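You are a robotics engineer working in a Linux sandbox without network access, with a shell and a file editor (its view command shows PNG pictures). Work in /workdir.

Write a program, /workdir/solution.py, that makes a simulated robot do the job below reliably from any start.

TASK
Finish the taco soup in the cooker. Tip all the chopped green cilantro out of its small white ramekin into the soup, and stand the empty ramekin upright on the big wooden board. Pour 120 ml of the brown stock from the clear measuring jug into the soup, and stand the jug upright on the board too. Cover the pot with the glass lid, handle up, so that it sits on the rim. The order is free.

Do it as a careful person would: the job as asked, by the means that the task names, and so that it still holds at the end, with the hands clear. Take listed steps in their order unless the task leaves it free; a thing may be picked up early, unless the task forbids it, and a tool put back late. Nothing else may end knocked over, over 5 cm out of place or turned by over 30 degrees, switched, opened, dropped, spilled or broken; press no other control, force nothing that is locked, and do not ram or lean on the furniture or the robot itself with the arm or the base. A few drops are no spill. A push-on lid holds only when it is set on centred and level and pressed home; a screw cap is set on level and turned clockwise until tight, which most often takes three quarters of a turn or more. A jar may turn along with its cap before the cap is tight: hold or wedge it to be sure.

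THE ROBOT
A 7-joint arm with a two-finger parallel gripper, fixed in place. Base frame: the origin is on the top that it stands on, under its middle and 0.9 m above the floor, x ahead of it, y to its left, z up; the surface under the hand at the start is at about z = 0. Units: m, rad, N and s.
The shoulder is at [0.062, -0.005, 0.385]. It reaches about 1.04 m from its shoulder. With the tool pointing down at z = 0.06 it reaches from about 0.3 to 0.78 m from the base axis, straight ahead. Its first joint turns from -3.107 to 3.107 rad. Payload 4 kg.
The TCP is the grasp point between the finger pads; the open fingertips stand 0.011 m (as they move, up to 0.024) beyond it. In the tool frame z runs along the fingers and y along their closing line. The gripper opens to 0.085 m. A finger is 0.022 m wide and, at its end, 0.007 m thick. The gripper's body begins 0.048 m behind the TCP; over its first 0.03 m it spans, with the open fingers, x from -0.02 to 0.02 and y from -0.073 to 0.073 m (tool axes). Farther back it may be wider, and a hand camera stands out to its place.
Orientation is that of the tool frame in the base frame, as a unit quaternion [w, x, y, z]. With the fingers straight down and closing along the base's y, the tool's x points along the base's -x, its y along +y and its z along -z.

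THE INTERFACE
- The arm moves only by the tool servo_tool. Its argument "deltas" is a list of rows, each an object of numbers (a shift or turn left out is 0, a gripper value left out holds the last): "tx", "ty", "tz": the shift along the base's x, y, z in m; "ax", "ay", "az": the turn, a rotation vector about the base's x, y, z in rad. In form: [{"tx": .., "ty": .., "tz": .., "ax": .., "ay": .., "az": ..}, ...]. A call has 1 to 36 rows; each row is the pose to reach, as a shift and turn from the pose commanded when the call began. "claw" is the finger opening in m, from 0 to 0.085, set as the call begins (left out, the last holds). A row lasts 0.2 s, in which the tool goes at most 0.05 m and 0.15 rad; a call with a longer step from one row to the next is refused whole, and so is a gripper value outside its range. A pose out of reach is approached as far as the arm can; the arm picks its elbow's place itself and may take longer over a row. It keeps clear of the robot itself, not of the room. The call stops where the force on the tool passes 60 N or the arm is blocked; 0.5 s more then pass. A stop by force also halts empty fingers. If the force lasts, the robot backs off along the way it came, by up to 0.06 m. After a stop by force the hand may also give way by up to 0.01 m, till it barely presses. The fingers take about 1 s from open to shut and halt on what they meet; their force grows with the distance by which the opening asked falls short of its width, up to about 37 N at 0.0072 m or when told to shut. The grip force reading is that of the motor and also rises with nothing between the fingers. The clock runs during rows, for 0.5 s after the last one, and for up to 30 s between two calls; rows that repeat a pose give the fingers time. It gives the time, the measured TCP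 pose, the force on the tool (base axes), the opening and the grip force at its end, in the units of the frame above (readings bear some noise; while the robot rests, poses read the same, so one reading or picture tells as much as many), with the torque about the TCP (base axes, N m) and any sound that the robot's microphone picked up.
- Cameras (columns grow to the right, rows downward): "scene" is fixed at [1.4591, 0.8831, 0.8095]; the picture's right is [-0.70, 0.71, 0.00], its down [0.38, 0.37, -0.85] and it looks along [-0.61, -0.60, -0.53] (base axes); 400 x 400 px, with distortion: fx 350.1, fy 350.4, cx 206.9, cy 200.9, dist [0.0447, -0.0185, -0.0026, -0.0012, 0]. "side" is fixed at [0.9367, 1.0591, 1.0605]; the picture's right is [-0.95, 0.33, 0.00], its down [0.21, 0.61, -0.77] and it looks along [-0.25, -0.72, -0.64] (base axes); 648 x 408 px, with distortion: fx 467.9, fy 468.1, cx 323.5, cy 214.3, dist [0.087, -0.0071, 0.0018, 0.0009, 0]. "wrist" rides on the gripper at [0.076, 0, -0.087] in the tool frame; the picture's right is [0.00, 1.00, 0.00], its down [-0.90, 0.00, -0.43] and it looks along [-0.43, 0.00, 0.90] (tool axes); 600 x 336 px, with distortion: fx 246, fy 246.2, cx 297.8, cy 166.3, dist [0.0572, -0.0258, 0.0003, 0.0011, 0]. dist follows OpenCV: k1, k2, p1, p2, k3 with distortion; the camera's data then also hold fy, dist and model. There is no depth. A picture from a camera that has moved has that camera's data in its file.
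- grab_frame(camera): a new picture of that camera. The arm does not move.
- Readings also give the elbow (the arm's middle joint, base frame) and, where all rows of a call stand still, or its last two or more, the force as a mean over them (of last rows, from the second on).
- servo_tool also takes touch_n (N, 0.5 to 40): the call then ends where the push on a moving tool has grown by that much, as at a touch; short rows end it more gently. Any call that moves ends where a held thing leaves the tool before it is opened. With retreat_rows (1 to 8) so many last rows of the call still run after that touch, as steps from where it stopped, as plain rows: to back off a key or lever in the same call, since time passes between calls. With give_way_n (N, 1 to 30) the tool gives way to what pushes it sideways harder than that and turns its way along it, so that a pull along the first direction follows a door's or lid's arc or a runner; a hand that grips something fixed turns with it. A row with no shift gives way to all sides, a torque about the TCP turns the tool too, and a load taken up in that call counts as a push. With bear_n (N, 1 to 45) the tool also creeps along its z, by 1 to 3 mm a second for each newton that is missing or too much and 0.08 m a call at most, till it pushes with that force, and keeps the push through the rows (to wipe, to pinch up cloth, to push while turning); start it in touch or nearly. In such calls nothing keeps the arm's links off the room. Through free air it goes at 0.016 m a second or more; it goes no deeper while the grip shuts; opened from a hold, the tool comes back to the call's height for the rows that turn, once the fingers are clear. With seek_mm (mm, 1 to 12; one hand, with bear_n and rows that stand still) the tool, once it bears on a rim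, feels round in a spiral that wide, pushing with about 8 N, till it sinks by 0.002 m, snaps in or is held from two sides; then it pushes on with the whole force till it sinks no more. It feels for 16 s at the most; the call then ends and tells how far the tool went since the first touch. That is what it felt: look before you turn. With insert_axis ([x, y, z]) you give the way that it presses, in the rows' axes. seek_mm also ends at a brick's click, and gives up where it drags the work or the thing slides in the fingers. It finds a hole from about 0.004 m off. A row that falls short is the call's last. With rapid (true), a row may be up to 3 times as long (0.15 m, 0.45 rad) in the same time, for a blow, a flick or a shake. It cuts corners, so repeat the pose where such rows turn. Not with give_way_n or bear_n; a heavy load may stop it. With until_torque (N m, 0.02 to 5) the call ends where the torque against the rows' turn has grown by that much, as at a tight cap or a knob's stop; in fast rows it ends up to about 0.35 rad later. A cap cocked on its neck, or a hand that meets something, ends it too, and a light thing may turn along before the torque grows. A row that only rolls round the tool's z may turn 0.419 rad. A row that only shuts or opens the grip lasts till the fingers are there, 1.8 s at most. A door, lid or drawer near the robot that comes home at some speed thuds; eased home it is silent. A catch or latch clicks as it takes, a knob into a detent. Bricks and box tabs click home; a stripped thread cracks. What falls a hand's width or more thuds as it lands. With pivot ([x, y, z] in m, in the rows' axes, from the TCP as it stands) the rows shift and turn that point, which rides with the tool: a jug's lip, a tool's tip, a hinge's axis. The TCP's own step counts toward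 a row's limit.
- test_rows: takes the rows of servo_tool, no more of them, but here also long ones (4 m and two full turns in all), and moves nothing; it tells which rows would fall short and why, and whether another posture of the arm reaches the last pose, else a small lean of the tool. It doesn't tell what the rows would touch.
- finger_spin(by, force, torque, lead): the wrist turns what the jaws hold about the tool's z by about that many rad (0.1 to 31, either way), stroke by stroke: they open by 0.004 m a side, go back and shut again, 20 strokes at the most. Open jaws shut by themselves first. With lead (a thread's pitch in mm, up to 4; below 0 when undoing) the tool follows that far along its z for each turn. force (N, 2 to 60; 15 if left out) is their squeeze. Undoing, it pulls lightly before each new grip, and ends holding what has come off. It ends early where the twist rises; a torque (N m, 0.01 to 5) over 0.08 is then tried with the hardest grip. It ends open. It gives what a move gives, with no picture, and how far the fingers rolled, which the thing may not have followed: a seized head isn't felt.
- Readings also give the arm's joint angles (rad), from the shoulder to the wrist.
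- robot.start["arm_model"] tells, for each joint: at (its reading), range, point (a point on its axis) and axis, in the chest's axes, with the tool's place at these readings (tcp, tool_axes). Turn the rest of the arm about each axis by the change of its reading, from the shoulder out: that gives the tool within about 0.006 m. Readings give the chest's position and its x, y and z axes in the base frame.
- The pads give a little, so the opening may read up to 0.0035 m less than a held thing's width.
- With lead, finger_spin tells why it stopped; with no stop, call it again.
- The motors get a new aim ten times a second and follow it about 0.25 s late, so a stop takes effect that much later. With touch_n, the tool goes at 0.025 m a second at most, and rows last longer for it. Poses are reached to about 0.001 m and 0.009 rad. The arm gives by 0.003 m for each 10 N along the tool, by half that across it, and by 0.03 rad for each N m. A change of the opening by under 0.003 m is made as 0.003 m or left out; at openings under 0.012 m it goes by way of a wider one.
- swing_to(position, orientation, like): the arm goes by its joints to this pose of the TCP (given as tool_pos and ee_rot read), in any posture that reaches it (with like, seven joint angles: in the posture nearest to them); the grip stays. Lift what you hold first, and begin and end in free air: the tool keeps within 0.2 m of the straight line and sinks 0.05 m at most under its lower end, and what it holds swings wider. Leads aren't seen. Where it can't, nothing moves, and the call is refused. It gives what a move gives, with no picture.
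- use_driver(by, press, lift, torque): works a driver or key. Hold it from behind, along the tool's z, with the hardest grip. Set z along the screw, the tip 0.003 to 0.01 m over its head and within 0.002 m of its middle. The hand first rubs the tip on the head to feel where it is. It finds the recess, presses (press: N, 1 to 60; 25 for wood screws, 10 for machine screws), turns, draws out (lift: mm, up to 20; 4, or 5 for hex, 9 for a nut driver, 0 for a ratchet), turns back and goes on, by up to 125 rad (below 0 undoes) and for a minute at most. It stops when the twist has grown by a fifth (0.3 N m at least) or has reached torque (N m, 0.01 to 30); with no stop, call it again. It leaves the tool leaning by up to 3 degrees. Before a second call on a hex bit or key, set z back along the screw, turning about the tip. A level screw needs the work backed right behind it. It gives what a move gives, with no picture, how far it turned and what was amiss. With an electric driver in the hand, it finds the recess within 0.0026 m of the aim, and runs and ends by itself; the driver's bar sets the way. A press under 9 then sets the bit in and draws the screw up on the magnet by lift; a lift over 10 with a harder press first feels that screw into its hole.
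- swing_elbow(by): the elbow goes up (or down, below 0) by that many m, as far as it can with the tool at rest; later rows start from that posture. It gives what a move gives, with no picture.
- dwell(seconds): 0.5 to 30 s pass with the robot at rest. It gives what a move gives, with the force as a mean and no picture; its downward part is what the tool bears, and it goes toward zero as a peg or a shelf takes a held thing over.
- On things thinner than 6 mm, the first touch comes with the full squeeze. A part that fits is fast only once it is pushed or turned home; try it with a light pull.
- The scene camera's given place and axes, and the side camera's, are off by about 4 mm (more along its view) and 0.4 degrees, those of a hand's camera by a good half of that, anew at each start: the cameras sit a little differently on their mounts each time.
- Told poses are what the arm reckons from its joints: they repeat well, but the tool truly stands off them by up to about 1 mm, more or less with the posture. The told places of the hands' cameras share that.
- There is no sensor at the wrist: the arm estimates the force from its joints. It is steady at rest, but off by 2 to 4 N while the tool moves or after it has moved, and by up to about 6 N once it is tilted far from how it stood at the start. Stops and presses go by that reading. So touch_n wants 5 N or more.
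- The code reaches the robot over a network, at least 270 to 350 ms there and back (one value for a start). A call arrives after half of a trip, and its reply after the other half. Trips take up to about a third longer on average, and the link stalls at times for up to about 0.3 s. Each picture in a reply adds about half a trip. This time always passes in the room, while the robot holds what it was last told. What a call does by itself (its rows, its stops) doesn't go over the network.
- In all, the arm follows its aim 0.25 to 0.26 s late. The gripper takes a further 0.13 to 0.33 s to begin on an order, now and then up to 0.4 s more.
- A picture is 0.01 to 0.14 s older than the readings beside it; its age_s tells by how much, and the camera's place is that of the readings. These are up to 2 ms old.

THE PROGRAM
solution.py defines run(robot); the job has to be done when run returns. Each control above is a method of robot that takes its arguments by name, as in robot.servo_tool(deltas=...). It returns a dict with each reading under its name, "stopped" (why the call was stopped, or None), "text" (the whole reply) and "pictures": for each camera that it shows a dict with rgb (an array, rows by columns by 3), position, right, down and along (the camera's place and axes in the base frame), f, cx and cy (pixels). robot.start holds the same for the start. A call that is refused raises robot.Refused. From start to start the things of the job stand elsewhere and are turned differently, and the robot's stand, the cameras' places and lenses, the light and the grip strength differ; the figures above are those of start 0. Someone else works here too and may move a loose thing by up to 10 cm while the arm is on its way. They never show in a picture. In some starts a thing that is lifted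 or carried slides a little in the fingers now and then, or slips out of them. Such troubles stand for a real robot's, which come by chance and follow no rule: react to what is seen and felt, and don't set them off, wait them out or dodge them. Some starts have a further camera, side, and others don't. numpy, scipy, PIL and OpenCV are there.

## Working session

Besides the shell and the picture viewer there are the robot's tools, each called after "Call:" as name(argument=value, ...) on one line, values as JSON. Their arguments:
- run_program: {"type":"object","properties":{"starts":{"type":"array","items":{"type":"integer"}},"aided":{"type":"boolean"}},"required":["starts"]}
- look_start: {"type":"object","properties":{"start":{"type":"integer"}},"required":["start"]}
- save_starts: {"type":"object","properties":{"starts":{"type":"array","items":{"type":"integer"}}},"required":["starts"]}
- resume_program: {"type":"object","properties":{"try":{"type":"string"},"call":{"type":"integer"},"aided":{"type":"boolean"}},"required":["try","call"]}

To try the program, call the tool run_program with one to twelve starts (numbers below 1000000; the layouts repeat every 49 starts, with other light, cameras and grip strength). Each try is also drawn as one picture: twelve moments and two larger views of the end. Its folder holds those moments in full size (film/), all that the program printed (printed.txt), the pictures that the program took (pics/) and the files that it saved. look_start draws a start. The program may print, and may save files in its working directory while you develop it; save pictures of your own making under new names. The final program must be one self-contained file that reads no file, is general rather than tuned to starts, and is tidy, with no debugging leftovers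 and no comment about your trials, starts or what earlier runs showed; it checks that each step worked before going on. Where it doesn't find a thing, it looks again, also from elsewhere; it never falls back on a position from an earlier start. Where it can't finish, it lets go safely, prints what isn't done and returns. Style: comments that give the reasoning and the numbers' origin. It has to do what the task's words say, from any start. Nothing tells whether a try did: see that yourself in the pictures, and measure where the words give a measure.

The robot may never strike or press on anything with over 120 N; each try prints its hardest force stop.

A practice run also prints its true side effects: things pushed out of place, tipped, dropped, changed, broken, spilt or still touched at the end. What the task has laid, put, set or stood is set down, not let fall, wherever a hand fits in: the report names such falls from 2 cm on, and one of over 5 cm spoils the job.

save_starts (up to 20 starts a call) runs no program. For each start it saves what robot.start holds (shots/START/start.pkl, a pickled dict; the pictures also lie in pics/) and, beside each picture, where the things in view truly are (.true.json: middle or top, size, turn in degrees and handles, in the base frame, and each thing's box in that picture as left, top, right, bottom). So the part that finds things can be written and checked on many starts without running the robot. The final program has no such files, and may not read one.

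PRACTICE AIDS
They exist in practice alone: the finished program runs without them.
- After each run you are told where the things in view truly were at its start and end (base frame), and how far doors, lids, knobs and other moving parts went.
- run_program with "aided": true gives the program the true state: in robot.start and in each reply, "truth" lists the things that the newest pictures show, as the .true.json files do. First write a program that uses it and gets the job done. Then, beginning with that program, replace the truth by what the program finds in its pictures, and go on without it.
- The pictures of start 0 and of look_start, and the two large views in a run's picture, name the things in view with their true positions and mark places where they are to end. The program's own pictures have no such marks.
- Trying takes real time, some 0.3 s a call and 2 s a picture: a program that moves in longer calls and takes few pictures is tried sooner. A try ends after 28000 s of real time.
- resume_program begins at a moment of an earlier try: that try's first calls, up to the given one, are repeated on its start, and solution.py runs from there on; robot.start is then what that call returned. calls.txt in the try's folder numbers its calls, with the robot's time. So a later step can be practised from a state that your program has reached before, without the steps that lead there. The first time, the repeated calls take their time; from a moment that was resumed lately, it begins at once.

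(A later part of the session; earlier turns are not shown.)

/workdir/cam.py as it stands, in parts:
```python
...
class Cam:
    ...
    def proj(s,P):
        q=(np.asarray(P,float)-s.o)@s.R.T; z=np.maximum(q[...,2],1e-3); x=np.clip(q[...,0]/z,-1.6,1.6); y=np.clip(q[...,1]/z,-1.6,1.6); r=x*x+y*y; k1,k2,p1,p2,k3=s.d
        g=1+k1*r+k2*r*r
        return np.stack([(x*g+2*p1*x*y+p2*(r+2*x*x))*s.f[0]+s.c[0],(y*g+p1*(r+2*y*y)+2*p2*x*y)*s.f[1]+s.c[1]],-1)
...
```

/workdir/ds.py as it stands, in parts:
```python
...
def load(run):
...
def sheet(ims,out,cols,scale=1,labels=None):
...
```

```bash
cd /workdir && cat src/c_job.py src/truth_stub.py
```

```text
# -------------------------------------------------------------------- grips

CAMERA_P = np.array([0.076, 0.0, -0.087])
CAMERA_R = np.array([[0, -0.9031, -0.4295], [1, 0, 0], [0, -0.4295, 0.9031]])
TIP = 0.024              # how far the shut fingers stand out beyond the TCP
FINGER = 0.011           # half a finger's width
SWING_Z = 0.45           # swings sink by 5 cm and turn the hand: start and end them high
STANDOFF = 0.06          # the last look is taken this far short of the grip


class Vessel:
    """A round, open thing that is too wide for the jaws and is pinched by its wall."""

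    def __init__(self, height, wall, lip, foot, bite, widths):
        self.height, self.wall, self.lip, self.foot = height, wall, lip, foot
        self.bite, self.widths = bite, widths
        ring = heading(np.arange(10) * np.pi / 5)
        self.balls = np.vstack([np.c_[ring * (r - 0.006) + [-lip, 0, z], np.full(10, 0.008)]
                                for r, z in ((wall, -0.008), (foot, 0.008 - height))])

    def grips(self, around, lean):
        """Pinches at an angle around the rim from the lip, the tool leaning along the wall
        with its camera on top. The part of the pads below the rim is centred on the wall's
        tangent point, and kept short so that the curved wall clears the knuckles."""
        out = heading(around)
        ahead = np.cross(UP, out) * np.where(lean < 0, -1, 1)[:, None]
        c, s = np.cos(lean)[:, None], abs(np.sin(lean))[:, None]
        along = ahead * s - UP * c
        p = (out * self.wall - [self.lip, 0, 0] - ahead * s * (TIP - self.bite) / 2
             - UP * (self.bite * c - FINGER * s))
        return p, tool_axes(along, np.cross(ahead, UP))

    def standing(self, foot, yaw):
        lip = foot + self.lip * heading(yaw) + self.height * UP
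        return vec(*np.moveaxis(lip, -1, 0), yaw, 0.0)

    def tipped(self, over, tilt, extra=0.0):
        """The state at a tilt, with the foot's low edge kept at the clear height."""
        drop = self.height * np.cos(tilt) + (self.lip - self.foot) * np.sin(tilt)
        state = at_height(over, CLEAR_Z + extra + max(drop, 0.04))
        state[..., 4] = tilt
        return state


JUG = Vessel(height=0.145, wall=0.058, lip=0.071, foot=0.047, bite=0.0175, widths=(0.0025, 0.013))
RAMEKIN = Vessel(height=0.046, wall=0.0415, lip=0.042, foot=0.04, bite=0.005, widths=(0.004, 0.016))
JUG_HANDLE_BALLS = np.array([[-0.166, 0, z, 0.012] for z in (-0.02, -0.06, -0.105)])
WEIGHT = {"ramekin": 2.0, "jug": 5.0, "lid": 8.2}     # N, as the arm feels them
LID_BAR_Z = 0.073
LID_WIDTHS = (0.009, 0.022)
SEAT_Z = 0.193
BOARD_Z = 0.032
HERB_TILT = rad(140)


def oval(a, b, power, count=96):
    t = (np.arange(count) + 0.5) * 2 * np.pi / count
    r = (abs(np.cos(t)) ** power + abs(np.sin(t)) ** power) ** (-1 / power)
    return vec(a * r * np.cos(t), b * r * np.sin(t), 0.0)


LID_BALLS = np.c_[oval(0.152, 0.12, 3.0, 20) + 0.008 * UP, np.full(20, 0.008)]


def lid_grips(toward, lean):
    """Grips across the middle of the bar, the tool leaning any way with its camera on top.
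    Leaning across the bar, the grip is shallower so that the lower finger clears the glass."""
    along = heading(toward) * np.sin(lean)[:, None] - UP * np.cos(lean)[:, None]
    closing = unit(np.cross(along, [1.0, 0, 0]))
    R = tool_axes(along, closing)
    R = R * np.where((R[:, :, 0] * heading(toward)).sum(1) < 0, -1, 1)[:, None, None] ** [1, 1, 0]
    return LID_BAR_Z * UP - along * 0.012 * abs(closing[:, 2:]), R


def camera_grips(elevation, distance):
    """Tool poses, in a frame at the point looked at, that aim the camera at it along +x."""
    c, s = np.cos(elevation), np.sin(elevation)
    along = vec(c, 0.0, -s)
    R = np.stack([vec(0 * c, -1.0, 0.0), vec(-s, 0.0, -c), along], -1) @ CAMERA_R.T
    return -along * np.asarray(distance)[..., None] - apply(R, CAMERA_P), R


# ---------------------------------------------------------------------- the job

class Cook:
    def __init__(self, robot):
        self.hand = Hand(robot)
        self.things = {}

    # .................................................................. planning

    def blocks(self, *but):
        """What stands about, as blocks, except for the named things."""
        found = []
        for name, thing in self.things.items():
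            if name in but:
                continue
            p, yaw = thing.foot, thing.yaw
            if name == "pot":      # body, side handles, control panel with its dial
                found += [Block(p, yaw, (0.195, 0.165), 0.11, (-1, 0.2)),
                          Block(p, yaw, (0.228, 0.06), 0.02, (0.12, 0.2)),
                          Block(p, yaw, (0.09, 0.195), 0.02, (-1, 0.14))]
            elif name == "jug":
                found += [post(p, 0.068, p[2] + 0.145),
                          post(p - 0.085 * heading(yaw), 0.02, p[2] + 0.145)]
            elif name == "ramekin":
                found.append(post(p, 0.045, p[2] + 0.046))
            elif name == "lid":
                found += [Block(p, yaw, (0.16, 0.129), 0.09, (-1, p[2] + 0.03)),
                          Block(p, yaw, (0.058, 0.012), 0.01, (-1, p[2] + 0.081))]
        return found

    def start_plans(self, goal, grip, blocks, cost, balls=np.zeros((0, 4)), **columns):
        """Plans that begin with a swing to high above their goal, in each posture there."""
        grip_p, grip_R = grip
        tcp_z = tool_pose(goal, *grip)[0][:, 2]
        high = within_reach(at_height(goal, goal[:, 2] + np.maximum(SWING_Z - tcp_z, 0)), *grip)
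        load = np.concatenate([(balls[:, :3] - grip_p[:, None]) @ grip_R,
                               np.tile(balls[:, 3:], (len(goal), 1, 1))], 2)
        index, Q = self.hand.arm.postures(*tool_pose(high, *grip))
        plans = Plans(self.hand.arm, grip_p=grip_p, grip_R=grip_R, load=load, state=high,
                      high=high, cost=cost, ease=np.ones(len(goal)), weight=np.zeros(len(goal)), **columns).take(index)
        plans = plans.note(Q=Q, first=Q, origin=np.arange(len(Q)), cost=plans.cost + 0.03 * norm(Q - self.hand.q))
        return plans.go(plans.high, blocks, loaded=False)

    def plan_pick(self, name, low, grip, cost, balls, back, carry_z, **columns):
        """Come in from the standoff, grip, lift. back is the way from the grip to the standoff."""
        blocks = self.blocks(name)
        near = low + np.c_[back, np.zeros((len(low), 2))]
        top = within_reach(at_height(near, carry_z), *grip)
        plans = self.start_plans(top, grip, self.blocks(), cost, balls, low=low, near=near, top=top, **columns)
        plans = plans.go(plans.top, blocks, loaded=False).go_to("near", blocks, loaded=False)
        return plans.go_to("low", blocks, loaded=False)

    def plan_lift(self, plans, name, carry_z):
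        """Straight up to the carrying height. A thing that is too far out for the shoulder, or
        reaches in under the robot's plate, is first slid toward the middle of the range."""
        blocks = self.blocks(name)
        plans, option = plans.branch(8)
        away = plans.state[:, :2] - SHOULDER[:2]
        way = unit(away) * (0.03 * option * np.sign(0.55 - norm(away)))[:, None]
        out = plans.state + vec(*way.T, 0.004, 0.0, 0.0)
        plans = plans.note(out=out, passing=out + [0, 0, PLATE.z_range[0], 0, 0],
                           up=within_reach(at_height(out, carry_z), plans.grip_p, plans.grip_R),
                           weight=np.zeros(len(out)), cost=plans.cost + 4 * norm(way))
        plans = plans.fitting("passing", []).go_to("out", blocks, loaded=False)
        plans = plans.note(weight=np.full(len(plans), WEIGHT[name]))
        plans = plans.go_to("passing", blocks, loaded=False).best(len(plans), each="origin")
        return plans.go_to("up", blocks, loaded=False)

    def plan_tip(self, plans, name, vessel, tilt, extra):
        """Carry the lip over the soup, heading any way, and tip."""
        blocks, pot = self.blocks(name), self.things["pot"].foot
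        plans, option = plans.branch(15)
        yaw = plans.state[:, 3] + rad(30) * (option - 7)
        over = vec(pot[0], pot[1], CLEAR_Z + vessel.height + extra, yaw, 0.0)
        plans = plans.note(over=over, cost=plans.cost + 0.05 * abs(yaw - plans.state[:, 3]))
        plans = upright = plans.go(over, blocks, around=True)
        plans = plans.note(upright=plans.Q)
        for share in (0.25, 0.5, 0.75, 1.0):
            plans = plans.go(vessel.tipped(plans.over, share * tilt, extra), blocks)
        return plans.note(Q=plans.upright, state=plans.over)

    def plan_stand(self, plans, name, vessel):
        """Carry it to a free place on the board, turned any way, and lower it."""
        blocks = self.blocks(name)
        spots, crowding = self.free_spots(name)
        plans, option = plans.branch(len(spots) * 13)
        spot, twist = option // 13, rad(30) * (option % 13 - 6)
        down = vessel.standing(spots[spot], plans.state[:, 3] + twist)
        above = within_reach(at_height(down, CLEAR_Z + vessel.height), plans.grip_p, plans.grip_R)
        plans = plans.note(down=down, above=above, cost=plans.cost + crowding[spot] + 0.05 * abs(twist))
        plans = plans.fitting("down", blocks).best(1200).go_to("above", blocks, around=True)
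        plans = plans.go(plans.down + [0, 0, STANDOFF, 0, 0], blocks)
        return plans.go_to("down", blocks)

    def plan_cover(self, plans):
        """Carry the lid over the pot, either end first, and lower it to the seat."""
        pot = self.things["pot"]
        plans, option = plans.branch(3)
        twist = wrap(pot.yaw - plans.state[:, 3], np.pi) + np.pi * (option - 1)
        down = vec(pot.foot[0], pot.foot[1], SEAT_Z, plans.state[:, 3] + twist, 0.0)
        plans = plans.note(down=down, above=at_height(down, CLEAR_Z + 0.01), cost=plans.cost + 0.05 * abs(twist))
        plans = plans.go_to("above", self.blocks("lid"), around=True)
        return plans.go_to("down", self.blocks("lid"), loaded=False)

    # .................................................................... moving

    def rise(self):
        """Take the empty hand up to where it may swing."""
        hand = self.hand
        here = np.r_[hand.p, 0, 0]
        if hand.p[2] < SWING_Z - 0.01:
            hand.move(within_reach(at_height(here, SWING_Z), np.zeros(3), hand.R)[:3])

    def enter(self, plans):
        """Swing to the start of the best plan that the robot accepts, and take that plan on."""
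        self.rise()
        plans = plans.best(8)
        for i in range(len(plans)):
            plan = plans.take([i])
            self.grip, self.state = (plan.grip_p[0], plan.grip_R[0]), plan.high[0]
            if self.hand.swing(*tool_pose(self.state, *self.grip), plan.first[0]):
                return plan
        raise Trouble("the arm finds no way to the starting posture")

    def carry(self, *goals, around=False, **options):
        """Move the gripped thing (or its stand-in, with the hand empty) through the goals."""
        ends = [self.state, *goals]
        path = np.vstack([between(a, b, around, fine=2) for a, b in zip(ends, ends[1:])])
        self.state = goals[-1]
        return self.hand.follow(*tool_pose(path, *self.grip), **options)

    def resume(self, plan):
        """The plan, taken up from the posture that the arm really has."""
        return plan.note(Q=self.hand.q[None], state=self.state[None], ease=np.ones(1), cost=np.zeros(1))

    def look_at(self, target, views, yaws=None):
        """Aim the camera at a point from the first view (elevation in degrees, distance)
        that the arm can manage with ease, from any side unless headings are given."""
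        if yaws is None:
            yaws = bearing(target - SHOULDER) + rad(np.arange(-180, 180, 15))
        yaw, rank = grid(yaws, np.arange(len(views)))
        elevation, distance = np.array(views)[rank].T
        goal = vec(*target, yaw, 0.0)
        grip = camera_grips(rad(elevation), distance)
        plans = self.start_plans(goal, grip, self.blocks(), 0.3 * rank, view=goal)
        plan = self.enter(plans.go_to("view", self.blocks(), loaded=False))
        self.carry(plan.view[0])
        return self.snap()

    # ..................................................................... steps

    def take(self, name, plans, opening, widths):
        """Go in along the best plan, look once more at the standoff, grip and lift a little."""
        plan = self.enter(plans)
        self.carry(plan.top[0], plan.near[0], claw=opening)
        low = plan.low[0] + self.last_look(name)
        self.carry(low + plan.near[0] - plan.low[0])
        if not self.carry(low, speed=0.01, touch_n=12):
            raise Trouble(f"the fingers met the {name} on the way in")
        self.hand.jaws(0.0)
        self.widths = widths
        self.check_hold(name, "shut")
        return plan

    def lift(self, name, plan, carry_z):
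        plan = self.plan_lift(self.resume(plan), name, carry_z).best(1)
        self.carry(plan.out[0], speed=0.012)
        self.carry(plan.out[0] + [0, 0, 0.012, 0, 0], speed=0.006)
        self.check_hold(name, "off")
        self.carry(plan.out[0] + [0, 0, STANDOFF, 0, 0], speed=0.02)
        self.check_hold(name, "out")
        self.carry(plan.up[0], speed=0.03)
        self.check_hold(name, "up")
        return plan

    def lower_and_release(self, name, down, opening, back):
        """Lower till the thing bears, open, and draw the hand back."""
        self.carry(down + [0, 0, 0.02, 0, 0], speed=0.025)
        self.check_hold(name, "low")
        self.carry(down - [0, 0, 0.004, 0, 0], speed=0.004, touch_n=8)
        self.hand.jaws(opening)
        self.hand.move(self.hand.p + back, speed=0.02)

    def stand_on_board(self, name, vessel, plan):
        plan = self.plan_stand(self.resume(plan), name, vessel).best(1)
        down = plan.down[0]
        self.carry(plan.above[0], around=True, speed=0.03)
        self.check_hold(name, "above")
        self.carry(down + [0, 0, STANDOFF, 0, 0], speed=0.03)
        self.lower_and_release(name, down, 0.03, STANDOFF * UP)
        foot = down[:3] - vessel.lip * heading(down[3]) - vessel.height * UP
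        self.things[name] = self.things[name]._replace(foot=foot, yaw=down[3])

    def pick_vessel(self, name, vessel, yaws, arounds, leans, tilt, extra, balls):
        thing = self.things[name]
        yaw, around, lean = grid(yaws, rad(arounds), rad(leans))
        low, carry_z = vessel.standing(thing.foot, yaw), CLEAR_Z + vessel.height
        back = np.tile(STANDOFF * UP, (len(low), 1))
        plans = self.plan_pick(name, low, vessel.grips(around, lean), 0.3 * lean ** 2, balls, back, carry_z,
                               around=around, lean=lean, kind=around + 100 * lean)
        plans = self.plan_lift(plans, name, carry_z).best(500)
        plans = self.plan_tip(plans, name, vessel, tilt, extra).best(36, each="kind")
        plans = self.plan_stand(plans, name, vessel)
        self.tell(name, plans)
        plan = self.take(name, plans, 0.03, vessel.widths)
        return self.lift(name, plan, carry_z)

    def pour_stock(self):
        self.study("jug")
        jug = self.things["jug"]
        arounds = np.outer([-1, 1], np.arange(60, 151, 15)).ravel()
        leans = [-52, -42, -30, -15, -1, 1, 15, 30, 42, 52]
        plan = self.pick_vessel("jug", JUG, [jug.yaw], arounds, leans, rad(78), 0.0, np.vstack([JUG.balls, JUG_HANDLE_BALLS]))
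        plan = self.plan_tip(self.resume(plan), "jug", JUG, rad(78), 0.0).best(1)
        over = plan.over[0]
        self.carry(over, around=True, speed=0.03)
        self.check_hold("jug", "over")
        tilt = rad(66)
        self.carry(*[JUG.tipped(over, t) for t in np.linspace(0, tilt - rad(12), 5)[1:]], spin_speed=0.07)
        self.carry(JUG.tipped(over, tilt), spin_speed=0.015)
        self.hand.wait(3)
        self.check_hold("jug", "tipped")
        self.carry(*[JUG.tipped(over, t) for t in np.linspace(tilt, 0, 6)[1:]], spin_speed=0.07)
        self.check_hold("jug", "upright")
        self.stand_on_board("jug", JUG, plan)
        self.study("jug")

    def tip_cilantro(self):
        self.study("ramekin")
        plan = self.pick_vessel("ramekin", RAMEKIN, rad(np.arange(0, 360, 30)), [-150, -120, -90, 90, 120, 150], [-52, -40, -25, 25, 40, 52],
                                HERB_TILT, 0.02, RAMEKIN.balls)
        plan = self.plan_tip(self.resume(plan), "ramekin", RAMEKIN, HERB_TILT, 0.02).best(1)
        over = plan.over[0]
        self.carry(over, around=True)
        self.check_hold("ramekin", "over")
        self.carry(*[RAMEKIN.tipped(over, t, 0.02) for t in np.linspace(0, HERB_TILT, 7)[1:]], spin_speed=0.07)
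        self.hand.wait(3)
        self.check_hold("ramekin", "tipped")
        self.carry(*[RAMEKIN.tipped(over, t, 0.02) for t in np.linspace(HERB_TILT, 0, 7)[1:]])
        self.check_hold("ramekin", "upright")
        self.stand_on_board("ramekin", RAMEKIN, plan)
        self.study("ramekin")

    def cover_pot(self):
        self.study("lid")
        lid = self.things["lid"]
        toward, lean = grid(rad(np.arange(7.5, 360, 15)), rad([1, 15, 28, 38, 46, 54]))
        grip = lid_grips(toward, lean)
        low = np.tile(np.r_[lid.foot, lid.yaw, 0], (len(lean), 1))
        back = -STANDOFF * apply(spin(lid.yaw), grip[1][:, :, 2])
        cost = 0.3 * lean ** 2 + 1.5 * grip[1][:, 2, 1] ** 2
        plans = self.plan_pick("lid", low, grip, cost, LID_BALLS, back, CLEAR_Z + 0.01, around=toward, lean=lean)
        plans = self.plan_cover(self.plan_lift(plans, "lid", CLEAR_Z + 0.01).best(400))
        self.tell("lid", plans)
        plan = self.lift("lid", self.take("lid", plans, 0.034, LID_WIDTHS), CLEAR_Z + 0.01)
        plan = self.plan_cover(self.resume(plan)).best(1)
        self.carry(plan.above[0], around=True, speed=0.03)
        self.check_hold("lid", "above")
        self.lower_and_release("lid", plan.down[0], 0.034, -STANDOFF * self.hand.R[:, 2])
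        self.things["lid"] = lid._replace(foot=plan.down[0, :3], yaw=plan.down[0, 3])
        self.study("lid")

import pickle,time,collections
np.set_printoptions(precision=3,suppress=True,linewidth=170)
Thing=collections.namedtuple('Thing','foot yaw')
NAMES={'pot':'cooker pot','jug':'measuring jug','ramekin':'cilantro ramekin','lid':'glass lid','board':'wooden board'}
def from_truth(name,t):
    a=rad(t['yaw']); c=np.array([*t['centre'][:2],t['foot_top_z'][0]])
    if name=='jug': return Thing(c-0.0155*heading(a),a+np.pi)
    if name=='pot': c[2]=0
    return Thing(c,a)
class TCook(Cook):
    def __init__(s,robot):
        super().__init__(robot); s.robot=robot; s.T={t['name']:t for t in robot.start['truth']}; s.meta=[]; s.tag='survey'
        for n,k in NAMES.items(): s.things[n]=from_truth(n,s.T[k])
    def snap(s,tag=None):
        if not hasattr(type(s.robot),'fake'):
            g=s.robot.grab_frame(camera='wrist')
            for t in g['truth']: s.T[t['name']]=t
            s.meta.append(dict(tag=tag or s.tag,truth={n:s.T[k] for n,k in NAMES.items()},p=s.hand.seen_p,R=s.hand.seen_R,width=s.hand.width,time=s.hand.reply['time'],cam=g['pictures']['wrist']['position']))
            pickle.dump(s.meta,open('meta.pkl','wb'))
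    def survey(s):
        for a in rad([-70,-25,20,65]):
            s.look_at(SHOULDER*[1,1,0]+0.55*heading(a),[(80,0.73)],[a])
    def study(s,name):
        s.tag=name; t=s.things[name]
        if name=='jug':
            s.look_at(t.foot+0.06*UP,[(88,.31),(76,.31),(65,.31)]); s.things[name]=from_truth(name,s.T[NAMES[name]]); t=s.things[name]
            s.look_at(t.foot+0.06*UP,[(45,.27),(55,.27),(45,.35),(55,.35),(62,.3)])
        elif name=='ramekin': s.look_at(t.foot+0.04*UP,[(85,.3),(72,.3),(60,.3)])
        elif name=='lid': s.look_at(t.foot+0.03*UP,[(85,.35),(72,.35),(60,.35)])
        elif name=='pot': s.look_at(t.foot+0.19*UP,[(85,.38),(72,.38),(60,.38)])
        elif name=='board': s.look_at(t.foot,[(85,.55),(72,.55),(60,.55)])
        s.things[name]=from_truth(name,s.T[NAMES[name]])
    def last_look(s,name):
        s.snap('last '+name); old=s.things[name]; new=s.things[name]=from_truth(name,s.T[NAMES[name]]); d=new.foot-old.foot
        if norm(d)>0.004 or abs(wrap(new.yaw-old.yaw))>0.06: raise Trouble('moved %s %s'%(name,d))
        return np.r_[d,0,0]
    def check_hold(s,name,tag):
        if hasattr(type(s.robot),'fake'): return
        if tag in('shut','off','over','tipped','upright','above','low'): s.snap(tag+' '+name)
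        for t in s.hand.reply['truth']: s.T[t['name']]=t
        t=s.T[NAMES[name]]; R=s.hand.seen_R@s.grip[1].T
        rel=(np.array(t['centre'])-s.hand.seen_p)@R*1000
        if tag=='shut': s.rel0=rel
        print('  %-8s t%5.1f w %.4f f %.0f'%(tag,s.hand.reply['time'],s.hand.width,s.hand.reply['finger_force']),np.round(rel-s.rel0),'tilt',t['tilt'],'z',t['foot_top_z'][0],'F',s.hand.reply['wrist_force'],s.hand.reply.get('sound',''))
        if not s.widths[0]<s.hand.width<s.widths[1]: raise Trouble('lost '+name+s.hand.reply['text'])
    def tell(s,name,plans):
        p=plans.best(1); print(name,len(plans),'ease %.2f cost %.2f'%(p.ease[0],p.cost[0]),'around %.0f lean %.0f'%(np.degrees(p.around[0]),np.degrees(p.lean[0])),'s%.0f'%(100*norm((p.out-p.low)[0,:2])),p.down[0,:2]-{'jug':0.071,'ramekin':0.042,'lid':0}[name]*heading(p.down[0,3])[:2])
    def free_spots(s,name):
        b=s.things['board']; x,y=grid(np.arange(-0.24,0.25,0.01),np.arange(-0.18,0.19,0.01)); L=vec(x,y,0)
        room=np.min([0.29-abs(x),0.2225-abs(y),Block((0.025,-0.11),-1.0,(0.125,0.05),0.03,0).flat_gap(L),Block((-0.06,-0.07),0,(0.07,0.03),0.01,0).flat_gap(L),Block((-0.02,-0.185),0,(0.05,0.01),0.01,0).flat_gap(L),Block((0.213,-0.05),1.15,(0.082,0.018),0.01,0).flat_gap(L),np.hypot(x+0.24,y-0.16)-0.04],0)
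        P=b.foot*[1,1,0]+L@spin(b.yaw).T+BOARD_Z*UP
        for k in s.blocks(name)+[PLATE]: room=np.minimum(room,k.flat_gap(P)-0.015)
        ok=room>0.058; P,room=P[ok],room[ok]
        crowd=lambda room: 15*np.maximum(0.085-room,0)
        far=np.abs(norm(P-SHOULDER*[1,1,0])-0.55)
        cost=crowd(room)+0.5*far+6*np.maximum(far-0.28,0)
        if name=='ramekin' and s.things['jug'].foot[2]<0.02:
            cost=cost+(cost+3*crowd(norm(P[:,None]-P)-0.06)).min(1)
        ok=np.argsort(cost); keep=[]
        while len(ok) and len(keep)<30: keep.append(ok[0]); ok=ok[norm(P[ok]-P[ok[0]])>0.025]
        ok=np.array(keep)
        return P[ok],cost[ok]-cost[ok].min()
def run(robot):
    c=TCook(robot); c.survey(); c.study('pot'); c.study('board')
    for f in (c.tip_cilantro,c.pour_stock,c.cover_pot):
        for k in range(3):
            try: f(); break
            except Trouble as e:
                print('TROUBLE',e,c.hand.reply['text'][-300:],c.hand.seen_p,c.hand.reply['time']); c.hand.jaws(0.04); c.hand.back_off(0.06*UP)
    c.rise(); open('done','w').write('x')
```

```bash
cd /workdir && cat ds.py cam.py fake.py ff.sh; ls runs; ls runs/013_start0 | head; ls runs/013_start0/pics | wc -l
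```

```text
# dataset access: list of (tag, Cam-dict, meta) per run
import pickle,glob,json,cv2,numpy as np
def load(run):
    meta=pickle.load(open(run+'/meta.pkl','rb')); fs=sorted(glob.glob(run+'/pics/*_wrist.json'))
    ps=[]
    for f in fs:
        p=json.load(open(f)); p['file']=f[:-5]+'.png'; ps.append(p)
    ps=ps[-len(meta):]
    for p,m in zip(ps,meta):
        assert np.allclose(p['position'],m['cam'],atol=1e-3),(p['file'],)
        p['rgb']=cv2.imread(p['file'])[:,:,::-1].copy(); m['pic']=p
    return meta
def sheet(ims,out,cols,scale=1,labels=None):
    ims=[cv2.resize(np.ascontiguousarray(i),None,fx=scale,fy=scale,interpolation=cv2.INTER_AREA if scale<1 else cv2.INTER_CUBIC) for i in ims]
    if labels:
        for i,l in zip(ims,labels): cv2.putText(i,str(l),(3,12),0,0.42,(255,0,255),1)
    h=max(i.shape[0] for i in ims); w=max(i.shape[1] for i in ims)
    ims=[np.pad(i,((0,h-i.shape[0]),(0,w-i.shape[1]),(0,0))) for i in ims]
    while len(ims)%cols: ims.append(ims[0]*0)
    cv2.imwrite(out,np.vstack([np.hstack(ims[k:k+cols]) for k in range(0,len(ims),cols)])[:,:,::-1])
import numpy as np,cv2,pickle,json
np.set_printoptions(precision=4,suppress=True,linewidth=160)
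class Cam:
    def __init__(s,p):
        s.rgb=p['rgb']; s.o=np.array(p['position'],float); R=np.array([p['right'],p['down'],p['along']],float)
        u,_,v=np.linalg.svd(R); s.R=u@v; s.f=np.array([p['f'],p.get('fy',p['f'])]); s.c=np.array([p['cx'],p['cy']]); s.d=np.array(p.get('dist',[0]*5),float)
        s.K=np.array([[s.f[0],0,s.c[0]],[0,s.f[1],s.c[1]],[0,0,1]])
    def proj(s,P):
        q=(np.asarray(P,float)-s.o)@s.R.T; z=np.maximum(q[...,2],1e-3); x=np.clip(q[...,0]/z,-1.6,1.6); y=np.clip(q[...,1]/z,-1.6,1.6); r=x*x+y*y; k1,k2,p1,p2,k3=s.d
        g=1+k1*r+k2*r*r
        return np.stack([(x*g+2*p1*x*y+p2*(r+2*x*x))*s.f[0]+s.c[0],(y*g+p1*(r+2*y*y)+2*p2*x*y)*s.f[1]+s.c[1]],-1)
    def ray(s,uv):
        n=cv2.undistortPoints(np.array(uv,float).reshape(-1,1,2),s.K,s.d).reshape(-1,2)
        return np.c_[n,np.ones(len(n))]@s.R
    def onz(s,uv,z):
        d=s.ray(uv); return s.o+d*((z-s.o[2])/d[:,2])[:,None]
    def plane(s,o,a,b,ra,rb,res,grid=0.01):
        A,B=np.meshgrid(np.arange(ra[0],ra[1],res),np.arange(rb[1],rb[0],-res))
        uv=s.proj(np.array(o)+A[...,None]*np.array(a)+B[...,None]*np.array(b)).astype(np.float32)
        im=cv2.remap(s.rgb[:,:,::-1].copy(),uv[...,0],uv[...,1],cv2.INTER_CUBIC)
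        if grid:
            ov=im.copy()
            for x in np.arange(np.ceil(ra[0]/grid)*grid,ra[1],grid):
                u=int(round((x-ra[0])/res)); cv2.line(ov,(u,0),(u,9999),(255,255,0),1); cv2.putText(im,f'{x*1000:.0f}',(u-8,10),0,0.3,(0,0,255),1)
            for y in np.arange(np.ceil(rb[0]/grid)*grid,rb[1],grid):
                u=int(round((rb[1]-y)/res)); cv2.line(ov,(0,u),(9999,u),(255,255,0),1); cv2.putText(im,f'{y*1000:.0f}',(0,u+3),0,0.3,(0,0,255),1)
            im=cv2.addWeighted(im,0.8,ov,0.2,0)
        return im
def load(run): return [(n,Cam(list(g['pictures'].values())[0]),{t['name']:t for t in g.get('truth',[])}) for n,g in pickle.load(open(run+'/out.pkl','rb'))]
def fromfile(f):
    p=json.load(open(f+'.json')); p['rgb']=cv2.imread(f+'.png')[:,:,::-1].copy(); return Cam(p)
def tri(cams,uvs):
    A=0;b=0
    for c,uv in zip(cams,uvs):
        d=c.ray(uv)[0]; d/=np.linalg.norm(d); M=np.eye(3)-np.outer(d,d); A=A+M; b=b+M@c.o
    P=np.linalg.solve(A,b); return P,[np.round(c.proj(P)-uv,1) for c,uv in zip(cams,uvs)]
# offline kinematic stand-in for the robot
import pickle,json,glob,sys,time,numpy as np,runpy
from scipy.spatial.transform import Rotation as Rot
class Fake:
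    fake=True
    class Refused(Exception): pass
    def __init__(s,n,M):
        s.M=M; s.start=pickle.load(open(f'shots/{n}/start.pkl','rb')); s.start['truth']=json.load(open(f'shots/{n}/pics/000_scene.true.json'))['things']
        s.arm=M['Arm'](s.start); s.q=np.array(s.start['joint angles'])[None]; s.w=0.085; s.t=0; s.worst=9
    def pose(s):
        P,_,R=s.arm.forward(s.q); return P[0,7],R[0]
    def rep(s):
        p,R=s.pose(); x,y,z,w=Rot.from_matrix(R).as_quat()
        return {'tool_pos':p,'ee_rot':[w,x,y,z],'joint angles':s.q[0],'width':s.w,'stopped':None,'time':s.t,'text':''}
    def servo_tool(s,deltas,claw=None,**k):
        assert 1<=len(deltas)<=36,len(deltas)
        p,R=s.pose(); lp,lR=p,R
        for d in deltas:
            v=np.array([d.get(a,0) for a in('tx','ty','tz','ax','ay','az')]); pp,RR=p+v[:3],Rot.from_rotvec(v[3:]).as_matrix()@R
            assert np.linalg.norm(pp-lp)<0.05 and Rot.from_matrix(RR@lR.T).magnitude()<0.15
            lp,lR=pp,RR
            for i in range(3): s.q=np.clip(s.arm.step(s.q,pp[None],RR[None],1e-4),s.arm.low,s.arm.high)
            s.worst=min(s.worst,np.minimum(s.q-s.arm.low,s.arm.high-s.q).min())
        s.t+=0.2*len(deltas)+0.8
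        if claw is not None: s.w=max(claw,0.01)
        return s.rep()
    def swing_to(s,position,orientation,like):
        s.q=np.array(like)[None]; s.t+=5; return s.rep()
    def dwell(s,seconds): s.t+=seconds; return s.rep()
if __name__=='__main__':
    M=runpy.run_path('solution.py')
    class C(M['TCook']):
        def study(s,name):
            keep=s.things[name]; s.T[M['NAMES'][name]]={'centre':keep.foot+(0.0155*M['heading'](keep.yaw-np.pi) if name=='jug' else 0),'yaw':np.degrees(keep.yaw-(np.pi if name=='jug' else 0)),'foot_top_z':[keep.foot[2],0]}
            super().study(name)
    for n in map(int,sys.argv[1:]):
        r=Fake(n,M); c=C(r); t0=time.time(); print('==',n)
        for f in (c.survey,lambda:c.study('pot'),lambda:c.study('board'),c.tip_cilantro,c.pour_stock,c.cover_pot):
            try: f()
            except M['Trouble'] as e:
                import traceback; print('FAIL',e,[(x.name,x.lineno) for x in traceback.extract_tb(e.__traceback__)][1:])
        print('   cpu %.1f robot %.0f worst %.2f'%(time.time()-t0,r.t,r.worst))
#!/bin/bash
# ff.sh starts... : offline planner test on two cores
cd /workdir; a=(); b=(); i=0
for s in "$@"; do if (( i++ % 2 )); then b+=($s); else a+=($s); fi; done
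OMP_NUM_THREADS=1 python3 fake.py ${a[@]} > /tmp/f1.txt 2>&1 & OMP_NUM_THREADS=1 python3 fake.py ${b[@]} > /tmp/f2.txt 2>&1; wait
cat /tmp/f1.txt /tmp/f2.txt | tr '\n' '|' | sed "s/|==/\n==/g; s/around /a/g; s/ease /e/g; s/cost /c/g; s/lean /l/g; s/  */ /g; s/no clear way within the arm's reach//g; s/ramekin/ram/g; s/ robot [0-9]*//g" | sort -k2 -n
004_start9
005_start21
006_start9
007_start9
008_start9
009_start9
010_start0
010_start1
010_start26
010_start43
011_start1
012_start1
013_start0
013_start24
013_start25
013_start26
013_start3
013_start32
013_start41
013_start8
calls.txt
done
film
film.png
meta.pkl
pics
printed.txt
solution.py
68
```

```bash
cd /workdir && python3 -c "
import ds
for r in (0,):
    L=ds.load('runs/013_start%d'%r)
    for i,d in enumerate(L): print(i,d['tag'],round(d['width'],4),round(d['time']))
print(L[0]['truth'])
print({k:v for k,v in L[0]['pic'].items() if k!='rgb'})
"
```

```text
0 survey 0.0853 9
1 survey 0.0853 14
2 survey 0.0853 18
3 survey 0.0853 24
4 pot 0.0853 29
5 board 0.0853 35
6 ramekin 0.0853 42
7 last ramekin 0.03 64
8 shut ramekin 0.0084 72
9 off ramekin 0.0081 75
10 over ramekin 0.0051 83
11 tipped ramekin 0.0051 97
12 upright ramekin 0.0049 103
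13 above ramekin 0.0049 108
14 low ramekin 0.0049 112
15 ramekin 0.03 128
16 jug 0.03 136
17 jug 0.03 146
18 last jug 0.03 159
19 shut jug 0.0073 168
20 off jug 0.0067 172
21 over jug 0.0067 183
22 tipped jug 0.0067 195
23 upright jug 0.0065 201
24 above jug 0.0065 206
25 low jug 0.0051 211
26 jug 0.03 226
27 jug 0.03 235
28 lid 0.03 251
29 lid 0.04 265
30 lid 0.04 279
{'pot': {'name': 'cooker pot', 'centre': [0.55, -0.15, 0.14], 'size': [0.438, 0.301, 0.12], 'yaw': 180.0, 'tilt': 0, 'foot_top_z': [0.08, 0.2], 'handles': [[0.753, -0.154, 0.198], [0.347, -0.154, 0.198]]}, 'jug': {'name': 'measuring jug', 'centre': [0.902, 0.358, 0.073], 'size': [0.173, 0.12, 0.145], 'yaw': 66.0, 'tilt': 0, 'foot_top_z': [0.0, 0.145], 'handles': [[0.935, 0.432, 0.08]]}, 'ramekin': {'name': 'cilantro ramekin', 'centre': [0.588, 0.103, 0.023], 'size': [0.09, 0.088, 0.046], 'yaw': 140.0, 'tilt': 0, 'foot_top_z': [0.0, 0.046]}, 'lid': {'name': 'glass lid', 'centre': [0.051, 0.385, 0.04], 'size': [0.32, 0.257, 0.081], 'yaw': 1.0, 'tilt': 0, 'foot_top_z': [0.0, 0.081], 'handles': [[0.051, 0.385, 0.07]]}, 'board': {'name': 'wooden board', 'centre': [1.027, -0.044, 0.016], 'size': [0.58, 0.445, 0.032], 'yaw': -177.0, 'tilt': 0, 'foot_top_z': [0.0, 0.032]}}
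{'position': [0.2073, -0.4027, 0.719], 'right': [-0.9397, -0.3419, -0.0011], 'down': [-0.3366, 0.9258, -0.1722], 'along': [0.06, -0.1615, -0.9851], 'f': 246.0, 'cx': 297.8, 'cy': 166.3, 'fy': 246.2, 'dist': [0.0572, -0.0258, 0.0003, 0.0011, 0], 'model': 'radial', 'age_s': 0.126, 'file': 'runs/013_start0/pics/004_wrist.png'}
```

View /workdir/start0/pics/000_scene.png

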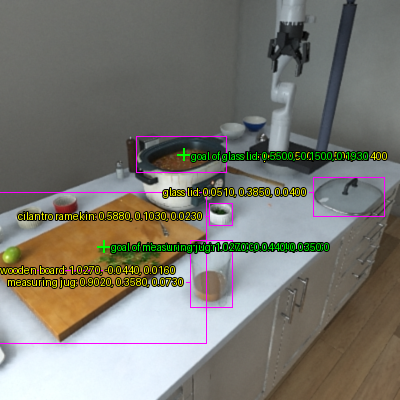

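```bash
cd /workdir && python3 -c "
import ds
L=ds.load('runs/013_start0')
idx=[0,1,2,3,4,5,6,7,16,17,18,28]
ds.sheet([L[i]['pic']['rgb'] for i in idx],'v/a.png',3,1,[L[i]['tag'] for i in idx])
"
```

```text
(no output)
```

View /workdir/v/a.png

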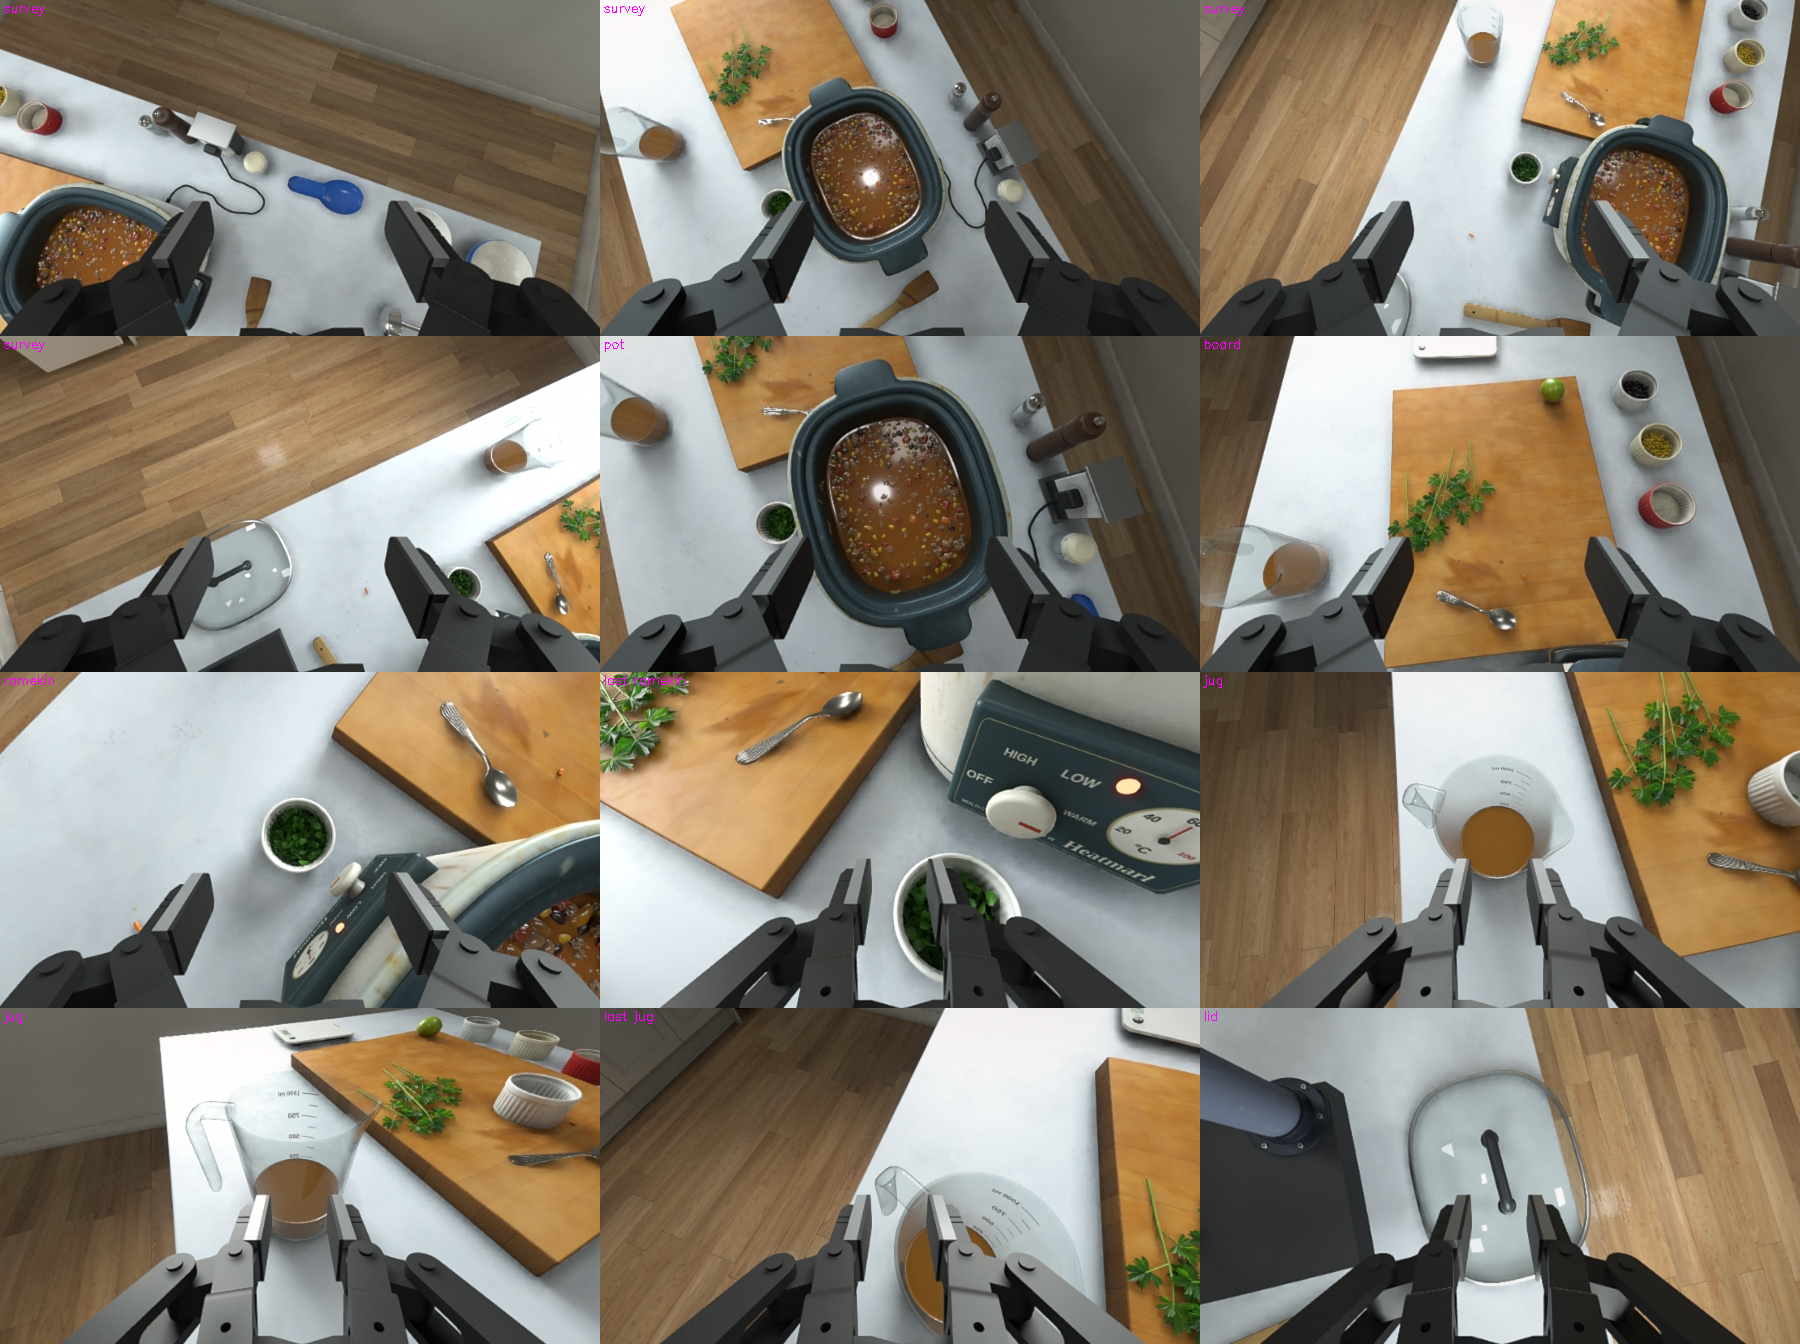

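```bash
cd /workdir && cat > t1.py <<'E'
import ds,cv2,numpy as np
from cam import Cam
from scipy.spatial.transform import Rotation as Rot
ims=[]
for r in (0,3,24,41):
    L=ds.load('runs/013_start%d'%r)
    m=np.max([d['pic']['rgb'] for d in L[:6]],0)
    med=np.median([d['pic']['rgb'] for d in L[:6]],0).astype(np.uint8)
    c=Cam(L[0]['pic']); p,R=L[0]['p'],L[0]['R']
    print(r,(c.o-p)@R,c.R@R, c.f,c.c,c.d)
    for src in (m,):
      for x0 in (150,370):
        im=cv2.resize((255*(src[185:295,x0:x0+80]/255.)**0.6).astype(np.uint8),None,fx=5,fy=5,interpolation=cv2.INTER_CUBIC)
        for sy in(-1,1):
            for x in(-.011,.011):
                for y in(.0426,.0496):
                    for z in(.011,-.0265):
                        u=c.proj(p+R@[x,sy*y,z]); cv2.circle(im,(int((u[0]-x0+.5)*5),int((u[1]-185+.5)*5)),2,(255,0,0),-1)
        ims.append(im)
ds.sheet(ims,'v/a.png',4)
E
python3 t1.py
```

```text
0 [ 0.0759 -0.0007 -0.0868] [[-0.0011  1.     -0.0028]
 [-0.9028 -0.0022 -0.4301]
 [-0.4301  0.002   0.9028]] [246.  246.2] [297.8 166.3] [ 0.0572 -0.0258  0.0003  0.0011  0.    ]
3 [ 0.0756 -0.0004 -0.087 ] [[ 0.0014  1.      0.0009]
 [-0.9029  0.0016 -0.4298]
 [-0.4298 -0.0002  0.9029]] [246.  246.2] [297.8 166.3] [ 0.0572 -0.0258  0.0003  0.0011  0.    ]
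24 [ 0.076  -0.0005 -0.0871] [[-0.0019  1.      0.0006]
 [-0.903  -0.0014 -0.4296]
 [-0.4296 -0.0013  0.903 ]] [246.  246.2] [297.8 166.3] [ 0.0572 -0.0258  0.0003  0.0011  0.    ]
41 [ 0.0762  0.0001 -0.0864] [[ 0.0023  1.     -0.0012]
 [-0.9027  0.0016 -0.4302]
 [-0.4302  0.0021  0.9027]] [246.  246.2] [297.8 166.3] [ 0.0572 -0.0258  0.0003  0.0011  0.    ]
```

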